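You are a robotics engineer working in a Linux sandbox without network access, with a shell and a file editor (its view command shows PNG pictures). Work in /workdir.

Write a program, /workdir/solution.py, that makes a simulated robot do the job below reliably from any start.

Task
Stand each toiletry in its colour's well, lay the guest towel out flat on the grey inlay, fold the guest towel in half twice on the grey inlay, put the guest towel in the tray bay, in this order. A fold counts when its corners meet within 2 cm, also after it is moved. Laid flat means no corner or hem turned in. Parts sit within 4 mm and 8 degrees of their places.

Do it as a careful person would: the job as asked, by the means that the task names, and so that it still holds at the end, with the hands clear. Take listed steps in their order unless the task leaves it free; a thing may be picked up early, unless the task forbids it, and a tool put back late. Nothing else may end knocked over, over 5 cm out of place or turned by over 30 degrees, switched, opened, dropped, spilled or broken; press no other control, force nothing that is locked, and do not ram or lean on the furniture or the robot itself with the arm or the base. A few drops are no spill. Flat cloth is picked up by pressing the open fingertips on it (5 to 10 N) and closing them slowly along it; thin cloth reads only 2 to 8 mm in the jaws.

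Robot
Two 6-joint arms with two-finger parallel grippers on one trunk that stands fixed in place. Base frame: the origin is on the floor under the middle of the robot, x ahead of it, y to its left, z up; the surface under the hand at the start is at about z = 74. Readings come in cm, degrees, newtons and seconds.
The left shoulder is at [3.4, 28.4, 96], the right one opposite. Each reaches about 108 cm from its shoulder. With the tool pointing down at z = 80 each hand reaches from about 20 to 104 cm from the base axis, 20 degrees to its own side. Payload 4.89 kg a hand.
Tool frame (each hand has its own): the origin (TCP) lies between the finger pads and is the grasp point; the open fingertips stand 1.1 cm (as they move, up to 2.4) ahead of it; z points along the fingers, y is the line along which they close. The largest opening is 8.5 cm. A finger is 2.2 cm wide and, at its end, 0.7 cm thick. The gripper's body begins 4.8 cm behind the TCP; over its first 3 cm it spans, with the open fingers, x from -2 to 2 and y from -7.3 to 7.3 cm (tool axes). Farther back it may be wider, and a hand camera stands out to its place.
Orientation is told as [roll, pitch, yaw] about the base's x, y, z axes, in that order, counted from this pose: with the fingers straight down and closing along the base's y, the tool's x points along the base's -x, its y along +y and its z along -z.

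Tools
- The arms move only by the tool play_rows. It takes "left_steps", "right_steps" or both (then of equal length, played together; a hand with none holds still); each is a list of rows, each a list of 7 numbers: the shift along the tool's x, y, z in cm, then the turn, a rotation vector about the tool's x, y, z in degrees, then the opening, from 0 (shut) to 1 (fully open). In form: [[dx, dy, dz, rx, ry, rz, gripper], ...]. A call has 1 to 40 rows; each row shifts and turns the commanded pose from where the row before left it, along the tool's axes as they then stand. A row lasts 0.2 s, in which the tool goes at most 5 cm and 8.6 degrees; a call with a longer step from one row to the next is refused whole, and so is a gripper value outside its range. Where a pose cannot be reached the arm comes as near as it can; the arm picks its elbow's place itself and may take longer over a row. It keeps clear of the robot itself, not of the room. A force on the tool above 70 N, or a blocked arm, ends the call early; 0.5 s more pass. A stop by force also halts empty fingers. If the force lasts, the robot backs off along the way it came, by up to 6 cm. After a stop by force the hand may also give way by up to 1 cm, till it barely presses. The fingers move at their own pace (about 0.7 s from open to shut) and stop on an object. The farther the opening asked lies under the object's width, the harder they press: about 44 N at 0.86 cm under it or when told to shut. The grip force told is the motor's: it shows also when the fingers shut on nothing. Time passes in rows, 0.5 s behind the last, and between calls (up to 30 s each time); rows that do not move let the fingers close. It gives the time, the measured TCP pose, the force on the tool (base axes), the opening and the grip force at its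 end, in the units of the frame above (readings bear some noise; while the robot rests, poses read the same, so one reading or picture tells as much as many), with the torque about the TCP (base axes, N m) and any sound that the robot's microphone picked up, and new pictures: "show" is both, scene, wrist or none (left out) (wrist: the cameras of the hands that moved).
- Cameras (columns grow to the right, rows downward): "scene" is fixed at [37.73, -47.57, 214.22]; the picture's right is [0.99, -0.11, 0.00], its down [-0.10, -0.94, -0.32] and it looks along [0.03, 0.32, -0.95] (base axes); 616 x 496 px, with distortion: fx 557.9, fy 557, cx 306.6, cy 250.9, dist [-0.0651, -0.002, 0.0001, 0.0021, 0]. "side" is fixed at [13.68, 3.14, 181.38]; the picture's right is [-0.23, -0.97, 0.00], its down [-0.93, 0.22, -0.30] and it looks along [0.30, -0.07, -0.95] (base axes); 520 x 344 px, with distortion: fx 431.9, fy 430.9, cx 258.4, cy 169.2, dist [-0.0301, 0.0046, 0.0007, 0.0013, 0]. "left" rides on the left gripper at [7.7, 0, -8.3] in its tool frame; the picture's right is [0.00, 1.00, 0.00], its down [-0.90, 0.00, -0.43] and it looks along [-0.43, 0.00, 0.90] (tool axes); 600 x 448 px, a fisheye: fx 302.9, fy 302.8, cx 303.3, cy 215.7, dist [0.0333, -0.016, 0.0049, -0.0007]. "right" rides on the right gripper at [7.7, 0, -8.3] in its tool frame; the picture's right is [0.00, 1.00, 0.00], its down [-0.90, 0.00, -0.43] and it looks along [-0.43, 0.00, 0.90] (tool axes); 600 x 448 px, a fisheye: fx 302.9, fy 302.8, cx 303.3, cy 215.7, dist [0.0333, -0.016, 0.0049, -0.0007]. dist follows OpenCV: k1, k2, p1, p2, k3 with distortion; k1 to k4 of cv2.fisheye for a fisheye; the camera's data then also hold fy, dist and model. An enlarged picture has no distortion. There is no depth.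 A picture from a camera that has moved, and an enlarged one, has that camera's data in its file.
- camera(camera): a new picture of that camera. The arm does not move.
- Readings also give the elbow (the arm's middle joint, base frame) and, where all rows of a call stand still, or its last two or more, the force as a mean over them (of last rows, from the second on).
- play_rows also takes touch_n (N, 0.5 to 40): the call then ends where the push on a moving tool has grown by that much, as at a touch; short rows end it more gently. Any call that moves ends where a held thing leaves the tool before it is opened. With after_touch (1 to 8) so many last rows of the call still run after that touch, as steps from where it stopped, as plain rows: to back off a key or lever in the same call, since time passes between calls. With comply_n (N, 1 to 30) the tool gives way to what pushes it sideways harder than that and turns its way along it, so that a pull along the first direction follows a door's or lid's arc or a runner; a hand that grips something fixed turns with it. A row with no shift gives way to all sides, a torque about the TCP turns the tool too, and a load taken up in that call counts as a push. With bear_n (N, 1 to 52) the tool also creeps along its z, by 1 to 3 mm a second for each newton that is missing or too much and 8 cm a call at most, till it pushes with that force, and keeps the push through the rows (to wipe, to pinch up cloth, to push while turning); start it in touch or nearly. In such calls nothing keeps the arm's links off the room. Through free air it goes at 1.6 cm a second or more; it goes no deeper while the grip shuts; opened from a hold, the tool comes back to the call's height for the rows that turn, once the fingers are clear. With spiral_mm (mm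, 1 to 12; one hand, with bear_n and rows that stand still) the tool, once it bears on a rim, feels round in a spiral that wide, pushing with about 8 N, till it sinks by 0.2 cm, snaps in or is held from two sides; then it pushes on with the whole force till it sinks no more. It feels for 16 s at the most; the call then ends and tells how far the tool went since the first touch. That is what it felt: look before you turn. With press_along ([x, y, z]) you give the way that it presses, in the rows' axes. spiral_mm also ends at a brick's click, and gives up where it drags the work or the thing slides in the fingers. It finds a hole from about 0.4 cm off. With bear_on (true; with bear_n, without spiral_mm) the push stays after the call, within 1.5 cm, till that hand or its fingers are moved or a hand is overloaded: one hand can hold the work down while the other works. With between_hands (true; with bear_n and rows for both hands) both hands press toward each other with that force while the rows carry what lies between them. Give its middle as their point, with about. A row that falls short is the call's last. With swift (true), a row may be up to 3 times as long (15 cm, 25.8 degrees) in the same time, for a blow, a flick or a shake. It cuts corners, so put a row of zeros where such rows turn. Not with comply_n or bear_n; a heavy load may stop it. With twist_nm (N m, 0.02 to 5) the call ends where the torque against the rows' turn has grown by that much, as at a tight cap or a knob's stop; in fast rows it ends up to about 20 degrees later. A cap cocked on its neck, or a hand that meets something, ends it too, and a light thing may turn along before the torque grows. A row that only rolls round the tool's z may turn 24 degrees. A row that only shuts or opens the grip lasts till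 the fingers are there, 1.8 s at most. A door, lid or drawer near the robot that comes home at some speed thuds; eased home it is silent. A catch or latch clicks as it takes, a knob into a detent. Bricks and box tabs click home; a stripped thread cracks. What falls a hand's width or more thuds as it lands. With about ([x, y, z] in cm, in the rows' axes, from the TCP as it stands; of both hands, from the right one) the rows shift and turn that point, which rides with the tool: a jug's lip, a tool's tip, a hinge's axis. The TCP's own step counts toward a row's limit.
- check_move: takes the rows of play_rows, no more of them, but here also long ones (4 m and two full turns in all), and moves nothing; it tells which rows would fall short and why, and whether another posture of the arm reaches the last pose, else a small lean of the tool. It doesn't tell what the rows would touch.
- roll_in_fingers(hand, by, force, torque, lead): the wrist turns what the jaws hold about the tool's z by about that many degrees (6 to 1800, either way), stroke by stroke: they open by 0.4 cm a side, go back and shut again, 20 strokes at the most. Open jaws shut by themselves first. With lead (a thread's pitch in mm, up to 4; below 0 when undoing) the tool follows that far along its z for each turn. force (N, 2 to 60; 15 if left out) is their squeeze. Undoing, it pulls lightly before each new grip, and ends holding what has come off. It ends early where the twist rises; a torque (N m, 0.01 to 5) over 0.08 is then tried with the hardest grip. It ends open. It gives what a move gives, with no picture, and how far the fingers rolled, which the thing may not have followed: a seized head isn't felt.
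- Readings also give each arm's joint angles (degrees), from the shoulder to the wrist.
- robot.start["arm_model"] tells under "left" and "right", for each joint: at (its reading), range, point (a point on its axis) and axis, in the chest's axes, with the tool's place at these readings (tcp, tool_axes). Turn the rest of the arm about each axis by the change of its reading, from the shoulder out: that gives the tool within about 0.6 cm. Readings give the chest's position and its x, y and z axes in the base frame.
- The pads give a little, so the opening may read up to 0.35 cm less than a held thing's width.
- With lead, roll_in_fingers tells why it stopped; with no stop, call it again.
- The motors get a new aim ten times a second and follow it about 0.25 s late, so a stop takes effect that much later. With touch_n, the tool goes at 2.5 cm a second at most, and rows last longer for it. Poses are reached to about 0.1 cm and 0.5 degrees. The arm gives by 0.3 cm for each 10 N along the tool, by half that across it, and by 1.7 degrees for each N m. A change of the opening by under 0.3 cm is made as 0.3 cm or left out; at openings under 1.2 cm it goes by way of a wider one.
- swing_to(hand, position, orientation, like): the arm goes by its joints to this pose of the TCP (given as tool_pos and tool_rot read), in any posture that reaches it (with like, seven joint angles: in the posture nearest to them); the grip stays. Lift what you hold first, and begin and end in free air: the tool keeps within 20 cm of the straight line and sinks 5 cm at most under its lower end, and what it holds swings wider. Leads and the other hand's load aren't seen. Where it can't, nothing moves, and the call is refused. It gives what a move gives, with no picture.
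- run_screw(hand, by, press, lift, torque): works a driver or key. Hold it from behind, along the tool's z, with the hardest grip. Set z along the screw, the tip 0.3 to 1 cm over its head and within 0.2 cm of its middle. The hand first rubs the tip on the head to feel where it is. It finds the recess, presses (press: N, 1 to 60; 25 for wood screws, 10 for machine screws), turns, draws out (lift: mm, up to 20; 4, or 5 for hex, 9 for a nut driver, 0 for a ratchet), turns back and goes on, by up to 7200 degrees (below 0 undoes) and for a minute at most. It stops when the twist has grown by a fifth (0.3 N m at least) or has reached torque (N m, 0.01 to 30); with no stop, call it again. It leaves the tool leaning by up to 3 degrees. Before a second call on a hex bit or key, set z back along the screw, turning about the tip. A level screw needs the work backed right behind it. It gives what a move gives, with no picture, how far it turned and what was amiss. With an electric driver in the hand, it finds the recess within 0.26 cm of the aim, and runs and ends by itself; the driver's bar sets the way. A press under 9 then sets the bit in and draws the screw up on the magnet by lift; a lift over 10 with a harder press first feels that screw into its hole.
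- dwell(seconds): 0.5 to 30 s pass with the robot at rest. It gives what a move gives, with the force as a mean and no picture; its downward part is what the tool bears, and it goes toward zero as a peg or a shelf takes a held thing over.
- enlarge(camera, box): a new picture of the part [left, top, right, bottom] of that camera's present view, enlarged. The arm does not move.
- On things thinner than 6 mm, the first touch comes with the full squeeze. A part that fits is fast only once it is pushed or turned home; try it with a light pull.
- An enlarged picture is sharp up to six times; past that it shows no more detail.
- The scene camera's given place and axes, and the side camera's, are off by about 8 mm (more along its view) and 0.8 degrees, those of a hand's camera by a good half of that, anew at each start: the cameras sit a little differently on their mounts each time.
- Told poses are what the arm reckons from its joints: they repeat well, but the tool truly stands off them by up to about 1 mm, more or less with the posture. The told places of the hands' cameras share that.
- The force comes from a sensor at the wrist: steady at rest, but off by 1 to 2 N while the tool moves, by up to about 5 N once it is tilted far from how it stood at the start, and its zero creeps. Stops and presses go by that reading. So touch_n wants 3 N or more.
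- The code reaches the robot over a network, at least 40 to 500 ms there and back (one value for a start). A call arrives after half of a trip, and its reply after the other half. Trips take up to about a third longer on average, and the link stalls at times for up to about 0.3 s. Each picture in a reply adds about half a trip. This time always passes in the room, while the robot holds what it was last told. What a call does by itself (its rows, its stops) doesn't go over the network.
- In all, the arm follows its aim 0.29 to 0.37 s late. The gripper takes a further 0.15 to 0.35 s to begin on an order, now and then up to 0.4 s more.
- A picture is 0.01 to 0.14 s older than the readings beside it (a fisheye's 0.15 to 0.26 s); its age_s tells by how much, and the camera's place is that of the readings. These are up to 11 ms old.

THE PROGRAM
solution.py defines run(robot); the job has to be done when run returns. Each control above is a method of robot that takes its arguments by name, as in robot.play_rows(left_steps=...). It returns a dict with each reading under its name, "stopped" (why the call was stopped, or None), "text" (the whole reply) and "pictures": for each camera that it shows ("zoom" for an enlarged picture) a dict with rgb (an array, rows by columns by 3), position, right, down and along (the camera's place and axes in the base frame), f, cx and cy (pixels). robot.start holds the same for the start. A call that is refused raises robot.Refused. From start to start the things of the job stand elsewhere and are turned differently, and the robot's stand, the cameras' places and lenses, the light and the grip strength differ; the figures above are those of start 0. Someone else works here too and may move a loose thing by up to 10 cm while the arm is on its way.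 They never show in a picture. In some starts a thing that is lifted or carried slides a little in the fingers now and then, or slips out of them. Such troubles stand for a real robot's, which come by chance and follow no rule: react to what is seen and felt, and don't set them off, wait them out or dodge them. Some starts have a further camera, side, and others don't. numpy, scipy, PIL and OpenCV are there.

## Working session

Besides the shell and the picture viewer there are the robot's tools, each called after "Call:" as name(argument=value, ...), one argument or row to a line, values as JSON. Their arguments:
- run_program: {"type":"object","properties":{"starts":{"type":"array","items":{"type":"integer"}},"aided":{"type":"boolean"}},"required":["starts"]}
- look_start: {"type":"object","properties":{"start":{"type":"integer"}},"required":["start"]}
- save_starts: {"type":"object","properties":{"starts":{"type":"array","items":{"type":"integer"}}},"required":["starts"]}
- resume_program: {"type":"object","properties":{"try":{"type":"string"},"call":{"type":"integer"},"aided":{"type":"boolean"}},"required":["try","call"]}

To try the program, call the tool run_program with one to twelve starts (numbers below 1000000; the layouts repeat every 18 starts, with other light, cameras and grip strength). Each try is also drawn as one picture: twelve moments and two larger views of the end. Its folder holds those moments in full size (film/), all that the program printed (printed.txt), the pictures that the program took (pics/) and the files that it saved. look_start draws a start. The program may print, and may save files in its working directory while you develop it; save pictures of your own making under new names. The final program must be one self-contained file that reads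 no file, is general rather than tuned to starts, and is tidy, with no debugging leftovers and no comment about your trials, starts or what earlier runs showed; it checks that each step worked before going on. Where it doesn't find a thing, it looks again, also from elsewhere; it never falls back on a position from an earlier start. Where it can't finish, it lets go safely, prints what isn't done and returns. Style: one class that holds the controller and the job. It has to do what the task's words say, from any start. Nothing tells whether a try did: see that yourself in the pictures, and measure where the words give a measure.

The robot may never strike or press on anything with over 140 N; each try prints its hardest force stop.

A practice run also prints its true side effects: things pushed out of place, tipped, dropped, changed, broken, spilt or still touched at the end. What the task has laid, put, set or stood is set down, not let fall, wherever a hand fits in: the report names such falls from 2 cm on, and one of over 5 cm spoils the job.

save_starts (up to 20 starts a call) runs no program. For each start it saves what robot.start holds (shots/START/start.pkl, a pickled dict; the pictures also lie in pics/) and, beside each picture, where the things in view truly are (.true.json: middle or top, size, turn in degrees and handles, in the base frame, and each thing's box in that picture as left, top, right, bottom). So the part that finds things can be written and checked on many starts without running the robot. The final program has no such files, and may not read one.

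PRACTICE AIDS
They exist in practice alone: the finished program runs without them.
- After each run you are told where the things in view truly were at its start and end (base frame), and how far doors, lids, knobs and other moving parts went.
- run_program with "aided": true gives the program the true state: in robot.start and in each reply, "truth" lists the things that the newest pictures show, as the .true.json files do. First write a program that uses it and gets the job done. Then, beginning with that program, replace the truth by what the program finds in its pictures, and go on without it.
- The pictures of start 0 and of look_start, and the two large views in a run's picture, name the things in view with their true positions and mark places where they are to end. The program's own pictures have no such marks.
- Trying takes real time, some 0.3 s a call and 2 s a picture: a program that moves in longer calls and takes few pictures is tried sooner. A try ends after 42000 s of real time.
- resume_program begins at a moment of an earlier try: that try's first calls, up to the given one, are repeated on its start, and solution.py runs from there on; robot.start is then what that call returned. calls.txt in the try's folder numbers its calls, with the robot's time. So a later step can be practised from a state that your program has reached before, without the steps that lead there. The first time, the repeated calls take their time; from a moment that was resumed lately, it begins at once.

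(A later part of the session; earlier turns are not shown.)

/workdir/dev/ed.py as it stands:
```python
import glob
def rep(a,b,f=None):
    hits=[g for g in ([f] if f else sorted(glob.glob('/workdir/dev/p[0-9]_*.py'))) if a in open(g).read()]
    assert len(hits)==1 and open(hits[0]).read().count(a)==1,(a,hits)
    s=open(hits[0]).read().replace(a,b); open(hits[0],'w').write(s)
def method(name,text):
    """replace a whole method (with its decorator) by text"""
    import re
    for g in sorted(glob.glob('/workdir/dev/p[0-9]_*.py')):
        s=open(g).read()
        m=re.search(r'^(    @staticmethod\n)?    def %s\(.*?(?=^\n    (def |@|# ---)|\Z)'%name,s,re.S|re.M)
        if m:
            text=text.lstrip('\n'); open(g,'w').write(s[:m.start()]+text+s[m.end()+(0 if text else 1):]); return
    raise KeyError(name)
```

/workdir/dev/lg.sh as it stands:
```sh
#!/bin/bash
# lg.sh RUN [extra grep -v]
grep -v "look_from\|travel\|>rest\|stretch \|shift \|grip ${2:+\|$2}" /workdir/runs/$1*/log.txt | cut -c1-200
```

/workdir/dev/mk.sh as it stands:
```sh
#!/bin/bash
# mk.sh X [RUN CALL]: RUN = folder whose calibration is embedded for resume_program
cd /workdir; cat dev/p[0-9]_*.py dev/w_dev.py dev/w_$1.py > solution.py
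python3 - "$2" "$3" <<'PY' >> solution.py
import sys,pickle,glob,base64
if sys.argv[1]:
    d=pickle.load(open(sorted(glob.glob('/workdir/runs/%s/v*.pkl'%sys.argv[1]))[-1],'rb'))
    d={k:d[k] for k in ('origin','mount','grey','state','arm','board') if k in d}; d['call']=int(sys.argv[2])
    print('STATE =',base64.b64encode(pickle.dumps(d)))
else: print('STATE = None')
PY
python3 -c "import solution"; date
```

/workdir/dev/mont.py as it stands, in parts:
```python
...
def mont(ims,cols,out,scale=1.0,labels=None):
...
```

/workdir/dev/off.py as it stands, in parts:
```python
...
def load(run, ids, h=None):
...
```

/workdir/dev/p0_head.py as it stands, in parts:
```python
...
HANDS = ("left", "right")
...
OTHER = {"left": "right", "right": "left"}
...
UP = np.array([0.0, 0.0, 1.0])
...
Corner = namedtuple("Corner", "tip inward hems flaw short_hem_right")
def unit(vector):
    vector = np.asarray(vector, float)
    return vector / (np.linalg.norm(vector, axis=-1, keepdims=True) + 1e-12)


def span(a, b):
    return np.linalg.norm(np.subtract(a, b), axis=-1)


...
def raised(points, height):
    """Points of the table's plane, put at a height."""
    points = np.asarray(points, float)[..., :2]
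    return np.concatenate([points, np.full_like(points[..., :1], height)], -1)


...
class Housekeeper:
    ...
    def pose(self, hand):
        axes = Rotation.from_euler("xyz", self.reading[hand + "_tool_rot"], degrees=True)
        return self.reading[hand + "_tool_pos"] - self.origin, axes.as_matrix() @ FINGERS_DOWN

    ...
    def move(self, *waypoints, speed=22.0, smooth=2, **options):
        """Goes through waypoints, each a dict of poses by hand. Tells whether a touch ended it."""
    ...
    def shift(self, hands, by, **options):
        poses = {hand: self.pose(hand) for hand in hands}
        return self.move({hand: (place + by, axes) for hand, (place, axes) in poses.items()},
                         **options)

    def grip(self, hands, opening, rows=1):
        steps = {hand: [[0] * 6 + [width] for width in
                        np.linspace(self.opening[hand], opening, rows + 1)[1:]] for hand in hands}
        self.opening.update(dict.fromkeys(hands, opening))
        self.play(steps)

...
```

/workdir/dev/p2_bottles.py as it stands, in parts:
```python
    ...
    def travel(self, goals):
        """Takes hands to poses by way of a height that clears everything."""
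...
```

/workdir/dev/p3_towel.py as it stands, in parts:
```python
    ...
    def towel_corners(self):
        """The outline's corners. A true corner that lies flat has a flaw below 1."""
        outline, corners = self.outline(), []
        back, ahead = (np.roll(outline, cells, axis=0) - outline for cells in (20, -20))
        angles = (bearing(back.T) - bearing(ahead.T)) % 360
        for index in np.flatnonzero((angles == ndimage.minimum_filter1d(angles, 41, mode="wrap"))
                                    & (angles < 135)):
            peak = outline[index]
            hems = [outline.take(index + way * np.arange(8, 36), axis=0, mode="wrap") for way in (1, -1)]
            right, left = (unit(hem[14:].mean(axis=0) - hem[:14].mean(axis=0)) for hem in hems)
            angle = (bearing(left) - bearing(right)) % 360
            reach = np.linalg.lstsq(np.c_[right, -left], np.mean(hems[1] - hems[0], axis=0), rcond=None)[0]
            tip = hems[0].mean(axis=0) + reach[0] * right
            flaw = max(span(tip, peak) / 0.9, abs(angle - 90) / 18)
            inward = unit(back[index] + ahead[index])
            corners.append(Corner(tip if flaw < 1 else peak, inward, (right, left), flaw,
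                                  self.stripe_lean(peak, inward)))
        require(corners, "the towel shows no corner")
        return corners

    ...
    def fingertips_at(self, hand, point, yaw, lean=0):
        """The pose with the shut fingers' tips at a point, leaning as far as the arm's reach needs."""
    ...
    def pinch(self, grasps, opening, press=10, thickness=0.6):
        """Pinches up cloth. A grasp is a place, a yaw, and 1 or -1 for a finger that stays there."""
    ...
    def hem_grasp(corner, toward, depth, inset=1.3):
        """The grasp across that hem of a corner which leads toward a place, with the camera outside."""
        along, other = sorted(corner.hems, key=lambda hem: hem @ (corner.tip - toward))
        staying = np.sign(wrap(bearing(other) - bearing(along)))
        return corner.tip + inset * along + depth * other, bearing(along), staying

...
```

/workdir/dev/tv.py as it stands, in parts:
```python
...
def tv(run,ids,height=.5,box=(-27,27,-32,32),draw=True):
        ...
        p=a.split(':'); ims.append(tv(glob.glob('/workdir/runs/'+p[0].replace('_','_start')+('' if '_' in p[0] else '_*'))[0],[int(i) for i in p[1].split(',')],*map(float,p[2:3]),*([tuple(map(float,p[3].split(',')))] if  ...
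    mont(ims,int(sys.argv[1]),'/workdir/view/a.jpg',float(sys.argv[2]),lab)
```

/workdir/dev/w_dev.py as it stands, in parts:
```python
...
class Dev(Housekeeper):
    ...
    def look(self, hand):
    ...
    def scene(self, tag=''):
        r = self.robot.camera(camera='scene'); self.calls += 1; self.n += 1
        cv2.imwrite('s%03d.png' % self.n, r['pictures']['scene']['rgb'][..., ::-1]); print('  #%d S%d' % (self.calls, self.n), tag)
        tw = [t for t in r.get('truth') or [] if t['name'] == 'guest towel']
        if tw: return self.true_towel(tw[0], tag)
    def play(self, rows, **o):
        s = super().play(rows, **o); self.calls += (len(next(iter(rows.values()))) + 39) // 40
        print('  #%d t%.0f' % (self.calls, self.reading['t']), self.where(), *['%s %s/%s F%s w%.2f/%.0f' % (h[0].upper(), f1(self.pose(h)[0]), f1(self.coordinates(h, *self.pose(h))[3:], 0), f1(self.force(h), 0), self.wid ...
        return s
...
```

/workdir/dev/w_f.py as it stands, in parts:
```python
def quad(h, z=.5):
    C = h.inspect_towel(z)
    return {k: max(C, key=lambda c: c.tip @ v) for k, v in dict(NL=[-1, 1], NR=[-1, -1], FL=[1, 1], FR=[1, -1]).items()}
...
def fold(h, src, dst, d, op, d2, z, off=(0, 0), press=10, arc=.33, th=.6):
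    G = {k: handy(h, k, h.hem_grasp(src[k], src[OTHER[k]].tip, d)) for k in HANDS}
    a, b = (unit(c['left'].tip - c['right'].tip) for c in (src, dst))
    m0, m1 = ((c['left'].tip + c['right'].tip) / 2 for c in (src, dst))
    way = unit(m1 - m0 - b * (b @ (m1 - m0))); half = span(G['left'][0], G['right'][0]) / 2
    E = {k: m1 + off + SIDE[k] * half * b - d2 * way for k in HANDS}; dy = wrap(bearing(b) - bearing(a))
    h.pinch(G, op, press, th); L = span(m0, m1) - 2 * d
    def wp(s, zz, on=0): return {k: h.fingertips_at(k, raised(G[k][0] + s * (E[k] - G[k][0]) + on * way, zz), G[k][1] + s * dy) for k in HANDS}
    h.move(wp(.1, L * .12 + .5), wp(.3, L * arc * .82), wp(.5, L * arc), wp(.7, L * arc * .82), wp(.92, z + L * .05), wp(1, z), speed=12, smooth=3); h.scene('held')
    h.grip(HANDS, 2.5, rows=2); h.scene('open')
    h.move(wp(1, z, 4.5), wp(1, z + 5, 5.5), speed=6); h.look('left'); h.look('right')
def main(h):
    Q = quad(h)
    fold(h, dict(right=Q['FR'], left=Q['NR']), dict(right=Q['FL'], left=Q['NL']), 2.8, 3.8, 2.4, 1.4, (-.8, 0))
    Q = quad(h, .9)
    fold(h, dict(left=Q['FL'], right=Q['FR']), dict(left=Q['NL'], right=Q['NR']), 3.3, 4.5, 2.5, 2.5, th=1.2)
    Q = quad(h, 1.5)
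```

```bash
cd /workdir/dev && ./lg.sh 022 " [SV][0-9]" | uniq -w 40; tail -3 ../runs/022*/calls.txt; cat > vv.py <<'EOF'
"""vv.py RUN cols scale items: 'a,b:z' top view or raw id"""
from tv import *
r=glob.glob('/workdir/runs/'+sys.argv[1].replace('_','_start')+('' if '_' in sys.argv[1] else '_*'))[0]; ims=[]
for a in sys.argv[4:]:
    if ':' in a:
        p=a.split(':'); y=float(p[2]) if len(p)>2 else 8
        ims.append(cv2.resize(tv(r,[int(i) for i in p[0].split(',')],float(p[1]),(-20,20,y-26.7,y+26.7)),(600,448)))
    else: ims.append(np.ascontiguousarray(load(r,[int(a)])[1][0].picture['rgb'][...,::-1]))
mont(ims,int(sys.argv[2]),'/workdir/view/a.jpg',float(sys.argv[3]),sys.argv[4:])
EOF
python3 vv.py 022 4 .6 7,8:.9 13,14:1.5 11 12
```

```text
TRUE  -12.1,22.4,0.3 | -12.0,-22.5,0.3 | 17.6,-22.4,0.5 | 17.5,22.2,0.5 top 0.9 open 1.0 
SEEN area 1347 -11.9,-22.4 44 f0.3 s0.8 | 17.6,-22.4 135 f0.3 s-0.9 | 17.4,22.1 -135 f0.3 s0.9 | -12.0,22.4 -45 f0.1 s-0.9
  #319 t749 pinch L -10.7,-19.8,2.7/-0,-0,0 F2,-4,11 w0.28/13 R 16.4,-19.9,2.7/-0,-0,-0 F-0,-2,9 w0.36/35 
  #320 t755  L -11.6,20.2,3.5/0,0,-1 F0,-1,0 w0.25/13 R 15.3,19.7,3.5/0,-0,-1 F0,-1,2 w0.36/35 
TRUE held -11.9,22.4,0.3 | -12.6,20.1,0.5 | 16.5,19.6,1.1 | 17.5,22.3,0.4 top 2.5 open 0.5 
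TRUE open -12.0,22.0,0.3 | -12.2,20.4,1.0 | 16.4,20.1,2.6 | 17.6,21.9,0.3 top 2.8 open 0.5 
  #324 t760  L -11.5,25.5,8.8/0,-0,-1 F-1,-0,0 w2.55/0 R 15.2,25.0,8.7/5,-7,-1 F1,0,0 w2.44/0 
TRUE  -11.9,22.4,0.3 | -12.1,21.3,1.2 | 16.4,22.9,1.7 | 17.7,22.2,0.3 top 1.8 open 0.5 
SEEN area 660 -12.4,0.0 44 f0.2 s0.0 | 17.8,1.5 140 f0.3 s0.0 | 16.6,22.7 -133 f1.2 s0.8 | -11.7,22.4 -46 f0.3 s-0.9
  #331 t776 pinch L 13.5,21.0,3.0/-0,-0,-89 F2,-1,10 w0.39/7 R 14.5,2.7,2.9/-0,-0,94 F2,0,10 w1.04/35 
  #332 t780  L -9.4,20.4,4.5/0,0,-94 F-0,-2,1 w0.36/6 R -10.0,2.0,4.5/0,-0,89 F1,1,2 w1.04/35 
TRUE held -11.9,22.7,0.3 | -12.3,21.7,1.2 | -9.2,22.0,4.4 | 4.3,13.6,1.4 top 4.4 open 0.27 
TRUE open -11.9,22.7,0.3 | -12.3,21.7,1.2 | -10.1,21.6,4.6 | 4.4,13.6,1.3 top 4.6 open 0.27 
  #336 t786  L -14.8,20.5,9.9/0,-0,-94 F-0,-0,0 w2.49/0 R -15.4,2.2,9.9/-0,0,89 F1,0,-0 w2.49/0 
TRUE  -11.5,23.0,0.3 | -12.0,22.1,0.9 | -11.7,22.5,1.4 | 3.3,11.6,1.8 top 3.8 open 0.27 
SEEN area 346 -16.6,1.8 25 f1.9 s0.0 | -2.6,-1.8 119 f0.2 s0.0 | 3.2,11.4 164 f3.6 s0.3 | 2.2,19.9 -150 f0.8 s0.9 | -11.2,22.9 -55 f0.5 s-0.9
339 791.0 s play_rows
340 791.3 s camera
341 791.9 s camera
```

View /workdir/view/a.jpg

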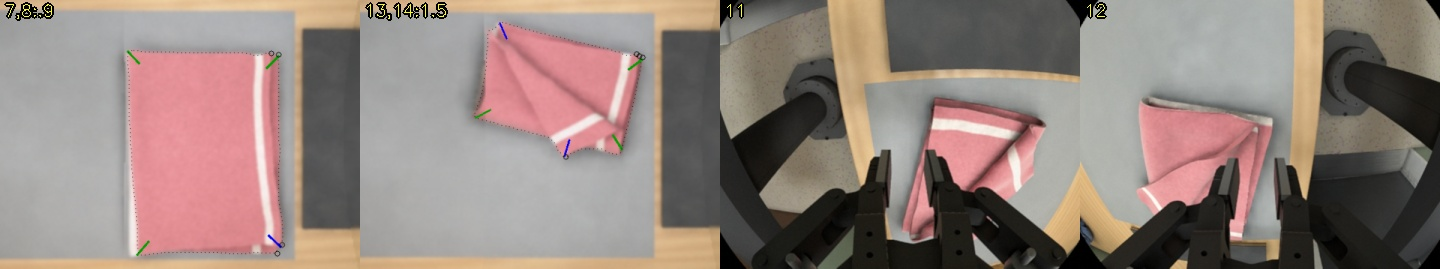

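```bash
cd /workdir/dev && python3 - <<'EOF'
from ed import *
rep("Corner(tip if flaw < 1 else peak, inward,","Corner(tip if span(tip, peak) < 2.2 and abs(angle - 90) < 18 else peak, inward,")
s=open('w_f.py').read()
s=s.replace("h.move(wp(1, z, 4.5), wp(1, z + 5, 5.5), speed=6)","h.move(wp(1, z + 1.2, 2), wp(1, z + 6, 5), speed=6)").replace("src[OTHER[k]].tip, d))","src[OTHER[k]].tip, d, 1.3 if th < 1 or k == 'right' else 2))")
s=s[:s.index("def main")]+'''def nudge(h, N, f, th):
    h.opening.update(dict.fromkeys(N, 0))
    h.travel({k: h.fingertips_at(k, raised(p, th + 1), 0) for k, (p, by) in N.items()})
    h.play({k: [[0] * 7] * 7 + [[*(raised(by, 0) @ h.pose(k)[1] / 5), 0, 0, 0, 0]] * 5 + [[0] * 7] for k, (p, by) in N.items()}, bear_n=f); h.scene('nudged')
    h.shift(N, 4 * UP); h.scene('up')
def carry(h, Q, a, b, d, op, press):
    G = {k: h.hem_grasp(Q[c], Q[o].tip, d, 2.5) for k, c, o in (('left', a, b), ('right', b, a))}
    h.pinch(G, op, press, 2.6); h.scene('pinched'); h.look('left'); h.look('right')
    P = {k: h.pose(k) for k in HANDS}; way = unit(h.map_points[h.towel].mean(0) - (G['left'][0] + G['right'][0]) / 2)
    def wp(s, z): return {k: (raised(P[k][0][:2] + s * way, z), P[k][1]) for k in HANDS}
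    h.move(wp(2, 8), wp(6, 20), speed=10, smooth=4); h.scene('hang'); h.look('left'); h.look('right')
    h.move(wp(12, 17), wp(-2, 4.2), speed=10, smooth=3); h.scene('laid')
    h.grip(HANDS, op + 1, rows=3); h.shift(HANDS, 7 * UP, speed=8)
def main(h):
    nudge(h, dict(left=((-10, 18), np.array([0, 1.2])), right=((14, 5), np.array([0, -.8]))), 3, 1.2)
    Q = quad(h, .9)
    fold(h, dict(left=Q['FL'], right=Q['FR']), dict(left=Q['NL'], right=Q['NR']), 4, 5.2, 3, 2.2, th=1.2)
    Q = quad(h, 1.5)
    carry(h, Q, 'FL', 'FR', 5, 6.5, 12)
    Q = quad(h, 1.5)
'''
open('w_f.py','w').write(s)
EOF
./mk.sh f 014_start12 327
```

```text
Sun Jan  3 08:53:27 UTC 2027
```

Call:
resume_program(
  try="022_start12",
  call=327,
  aided=true,
)

```text
start 12: the program ran to its end; ended at 838 s after 36 calls; force stops 0; side effects: none; picture: runs/023_start12/film.png
truly, at the start (base frame, cm): bath oil flask middle [66.5, 25.1, 78.7], turned -90.0 degrees; mouthwash flask middle [51.7, 21.4, 78.4], turned -152.0 degrees; hand cream flask middle [59.8, 16.6, 75.3], turned -180.0 degrees; bath salts jar middle [63.5, 30.2, 77.7], turned -176.0 degrees; sun lotion flask middle [79.5, 31.4, 75.2], turned -93.0 degrees; lip balm pot middle [48.6, 30.3, 77.3], turned -82.0 degrees; guest towel middle [57.5, -6.3, 76.4], its own corners [[53.6, -6.6, 74.3], [66.1, -13.9, 74.3], [69.0, -1.7, 74.3], [41.6, -5.1, 74.3]], 26% lying open; grey inlay top [61.0, -6.0, 74.0], turned -90.0 degrees; tray bay top [60.0, -43.1, 74.6], turned -90.0 degrees; work board middle [60.0, 25.5, 74.4], turned -90.0 degrees; bath tray middle [60.0, -46.5, 75.1], turned -90.0 degrees; letter box door of flat 8 middle [44.2, -69.6, 100.7], turned to 0.0 degrees (shut 0.0, open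 88.0); letter flap of flat 8 middle [44.2, -69.6, 104.0], turned to -0.0 degrees (shut 0.0, open 80.0); letter box door of flat 7 middle [71.2, -69.6, 100.7], turned to 0.0 degrees (shut 0.0, open 88.0); letter flap of flat 7 middle [71.2, -69.6, 104.0], turned to -0.0 degrees (shut 0.0, open 80.0); letter box door of flat 6 middle [44.2, -69.6, 113.2], turned to 0.0 degrees (shut 0.0, open 88.0)
truly, at the end (base frame, cm): bath oil flask middle [72.2, -55.1, 78.4], turned 165.0 degrees; mouthwash flask middle [67.4, -55.1, 78.1], turned 148.0 degrees; hand cream flask middle [62.5, -55.1, 78.0], turned 161.0 degrees; bath salts jar middle [57.5, -55.1, 77.4], turned 64.0 degrees; sun lotion flask middle [52.7, -55.1, 78.2], turned -41.0 degrees; lip balm pot middle [47.8, -55.1, 77.0], turned 158.0 degrees; guest towel middle [54.0, 5.2, 75.3], its own corners [[45.9, 16.0, 74.3], [46.9, 15.2, 75.0], [48.6, 16.1, 75.4], [49.8, 15.6, 77.2]], 27% lying open; grey inlay top [61.0, -6.0, 74.0], turned -90.0 degrees; tray bay top [60.0, -43.1, 74.6], turned -90.0 degrees; work board middle [60.0, 25.5, 74.4], turned -90.0 degrees; bath tray middle [60.0, -46.5, 75.1], turned -90.0 degrees
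truly, parts that move: letter box door of flat 8 turns from 0 (shut) to 88 (open) degrees: 0 at the start, 0 to 0 on the way, 0 at the end; letter flap of flat 8 turns from 0 (shut) to 80 (open) degrees: -0 at the start, -0 to -0 on the way, -0 at the end; letter box door of flat 7 turns from 0 (shut) to 88 (open) degrees: 0 at the start, 0 to 0 on the way, 0 at the end; letter flap of flat 7 turns from 0 (shut) to 80 (open) degrees: -0 at the start, -0 to -0 on the way, -0 at the end; letter box door of flat 6 turns from 0 (shut) to 88 (open) degrees: 0 at the start, 0 to 0 on the way, 0 at the end
None fails 0 real 228
```

```bash
cd /workdir/dev && ./lg.sh 023 " [SV][0-9]" | uniq -w 40; grep " V[0-9]" ../runs/023*/log.txt | awk '{printf "%s:%s ",$1,$2}'
```

```text
  #329 t775  L -10.1,19.2,3.7/0,0,0 F-0,-1,0 w0.00/28 R 14.0,4.3,3.3/0,-0,0 F0,0,1 w0.00/27 
TRUE nudged -11.9,22.4,0.3 | -12.1,21.3,1.2 | 16.4,22.9,1.7 | 17.7,22.2,0.3 top 1.8 open 0.5 
TRUE up -11.9,22.4,0.3 | -12.1,21.3,1.2 | 16.4,22.9,1.7 | 17.7,22.2,0.3 top 1.8 open 0.5 
TRUE  -11.9,22.4,0.3 | -12.1,21.3,1.2 | 16.4,22.9,1.7 | 17.7,22.2,0.3 top 1.8 open 0.5 
SEEN area 661 -12.5,0.0 44 f0.3 s0.0 | 17.8,1.5 141 f0.3 s0.0 | 17.5,23.5 -132 f1.2 s0.8 | -11.7,22.4 -45 f0.3 s-0.9
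  #337 t792 pinch L 13.7,20.8,3.0/-0,-1,-89 F2,-2,10 w0.73/28 R 13.8,2.9,2.9/0,-0,94 F3,3,10 w1.09/35 
  #338 t797  L -9.0,20.3,4.4/-0,0,-92 F1,-4,3 w0.67/26 R -9.6,2.0,4.3/0,-0,91 F2,4,3 w1.01/35 
TRUE held -13.2,22.3,0.3 | -13.5,21.3,1.3 | -8.8,22.2,4.0 | -8.6,21.1,1.7 top 4.3 open 0.25 
TRUE open -13.0,22.5,0.3 | -13.4,21.4,1.2 | -9.9,22.1,4.3 | -8.0,21.1,2.0 top 4.6 open 0.25 
  #342 t803  L -13.8,20.4,10.6/-0,-0,-92 F-1,-0,-0 w2.49/0 R -14.5,2.0,10.4/-0,1,91 F1,0,-0 w2.52/0 
TRUE  -13.1,22.4,0.3 | -13.5,21.4,0.9 | -12.4,22.4,1.5 | -11.2,21.4,3.3 top 3.7 open 0.26 
SEEN area 334 -14.0,-0.2 46 f0.8 s0.0 | 0.3,-0.2 132 f0.4 s0.0 | 1.4,22.1 -137 f0.1 s0.9 | -12.7,22.4 -47 f0.4 s-0.8
  #349 t818 pinch L -3.6,19.7,3.4/-0,0,-89 F-1,-1,14 w1.57/31 R -4.3,2.4,3.5/-0,-0,85 F3,0,13 w1.12/34 
TRUE pinched -13.8,22.3,0.3 | -14.1,21.3,0.9 | -12.9,22.3,1.4 | -11.7,21.4,3.2 top 4.1 open 0.22 
TRUE  -13.8,22.3,0.3 | -14.1,21.3,0.9 | -12.9,22.3,1.4 | -11.7,21.4,3.2 top 4.1 open 0.22 
  #353 t823  L -9.7,20.0,19.4/0,0,-89 F-1,-1,0 w1.43/26 R -10.4,2.6,19.5/-0,-0,85 F1,1,-0 w1.04/31 
TRUE hang -9.7,21.9,3.0 | -10.6,21.2,4.9 | -10.7,22.1,7.1 | -12.9,21.4,9.4 top 20.0 open 0.09 
TRUE  -9.9,21.9,3.0 | -10.7,21.2,4.9 | -10.8,22.1,7.2 | -13.1,21.4,9.4 top 20.0 open 0.09 
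TRUE  -9.8,21.9,3.0 | -10.6,21.2,4.9 | -10.9,22.1,7.2 | -12.9,21.5,9.4 top 20.0 open 0.09 
  #357 t828  L -1.7,19.6,4.2/-0,0,-90 F-1,-1,2 w1.43/26 R -2.3,2.4,4.2/0,-0,85 F-1,0,2 w1.04/31 
TRUE laid -14.1,22.1,0.3 | -13.0,21.3,1.0 | -11.3,22.1,1.4 | -9.9,21.6,3.2 top 4.8 open 0.24 
TRUE  -15.0,22.0,0.3 | -14.0,21.2,1.0 | -12.3,22.1,1.4 | -11.1,21.6,3.2 top 3.6 open 0.27 
SEEN area 337 -14.8,-0.1 39 f0.9 s0.0 | -0.2,-0.2 132 f0.5 s0.0 | -0.4,21.9 -139 f0.5 s0.9 | -14.4,22.1 -45 f0.2 s-0.8
#334:V3 #335:V4 #343:V7 #344:V8 #346:V9 #347:V10 #351:V12 #352:V13 #355:V15 #356:V16 #362:V18 #363:V19 
```

```bash
cd /workdir/dev && python3 - <<'EOF'
from tv import *
r='/workdir/runs/023_start12'
ims=[cv2.resize(tv(r,i,1.5,(-18,5,-6,28.5)),(420,280)) for i in ([7,8],[18,19])]
h,vs=load(r,[9,10,15,16]); mont(ims+[np.ascontiguousarray(v.picture['rgb'][90:370,90:510,::-1]) for v in vs],3,'/workdir/view/a.jpg',1)
EOF
```

```text
(no output)
```

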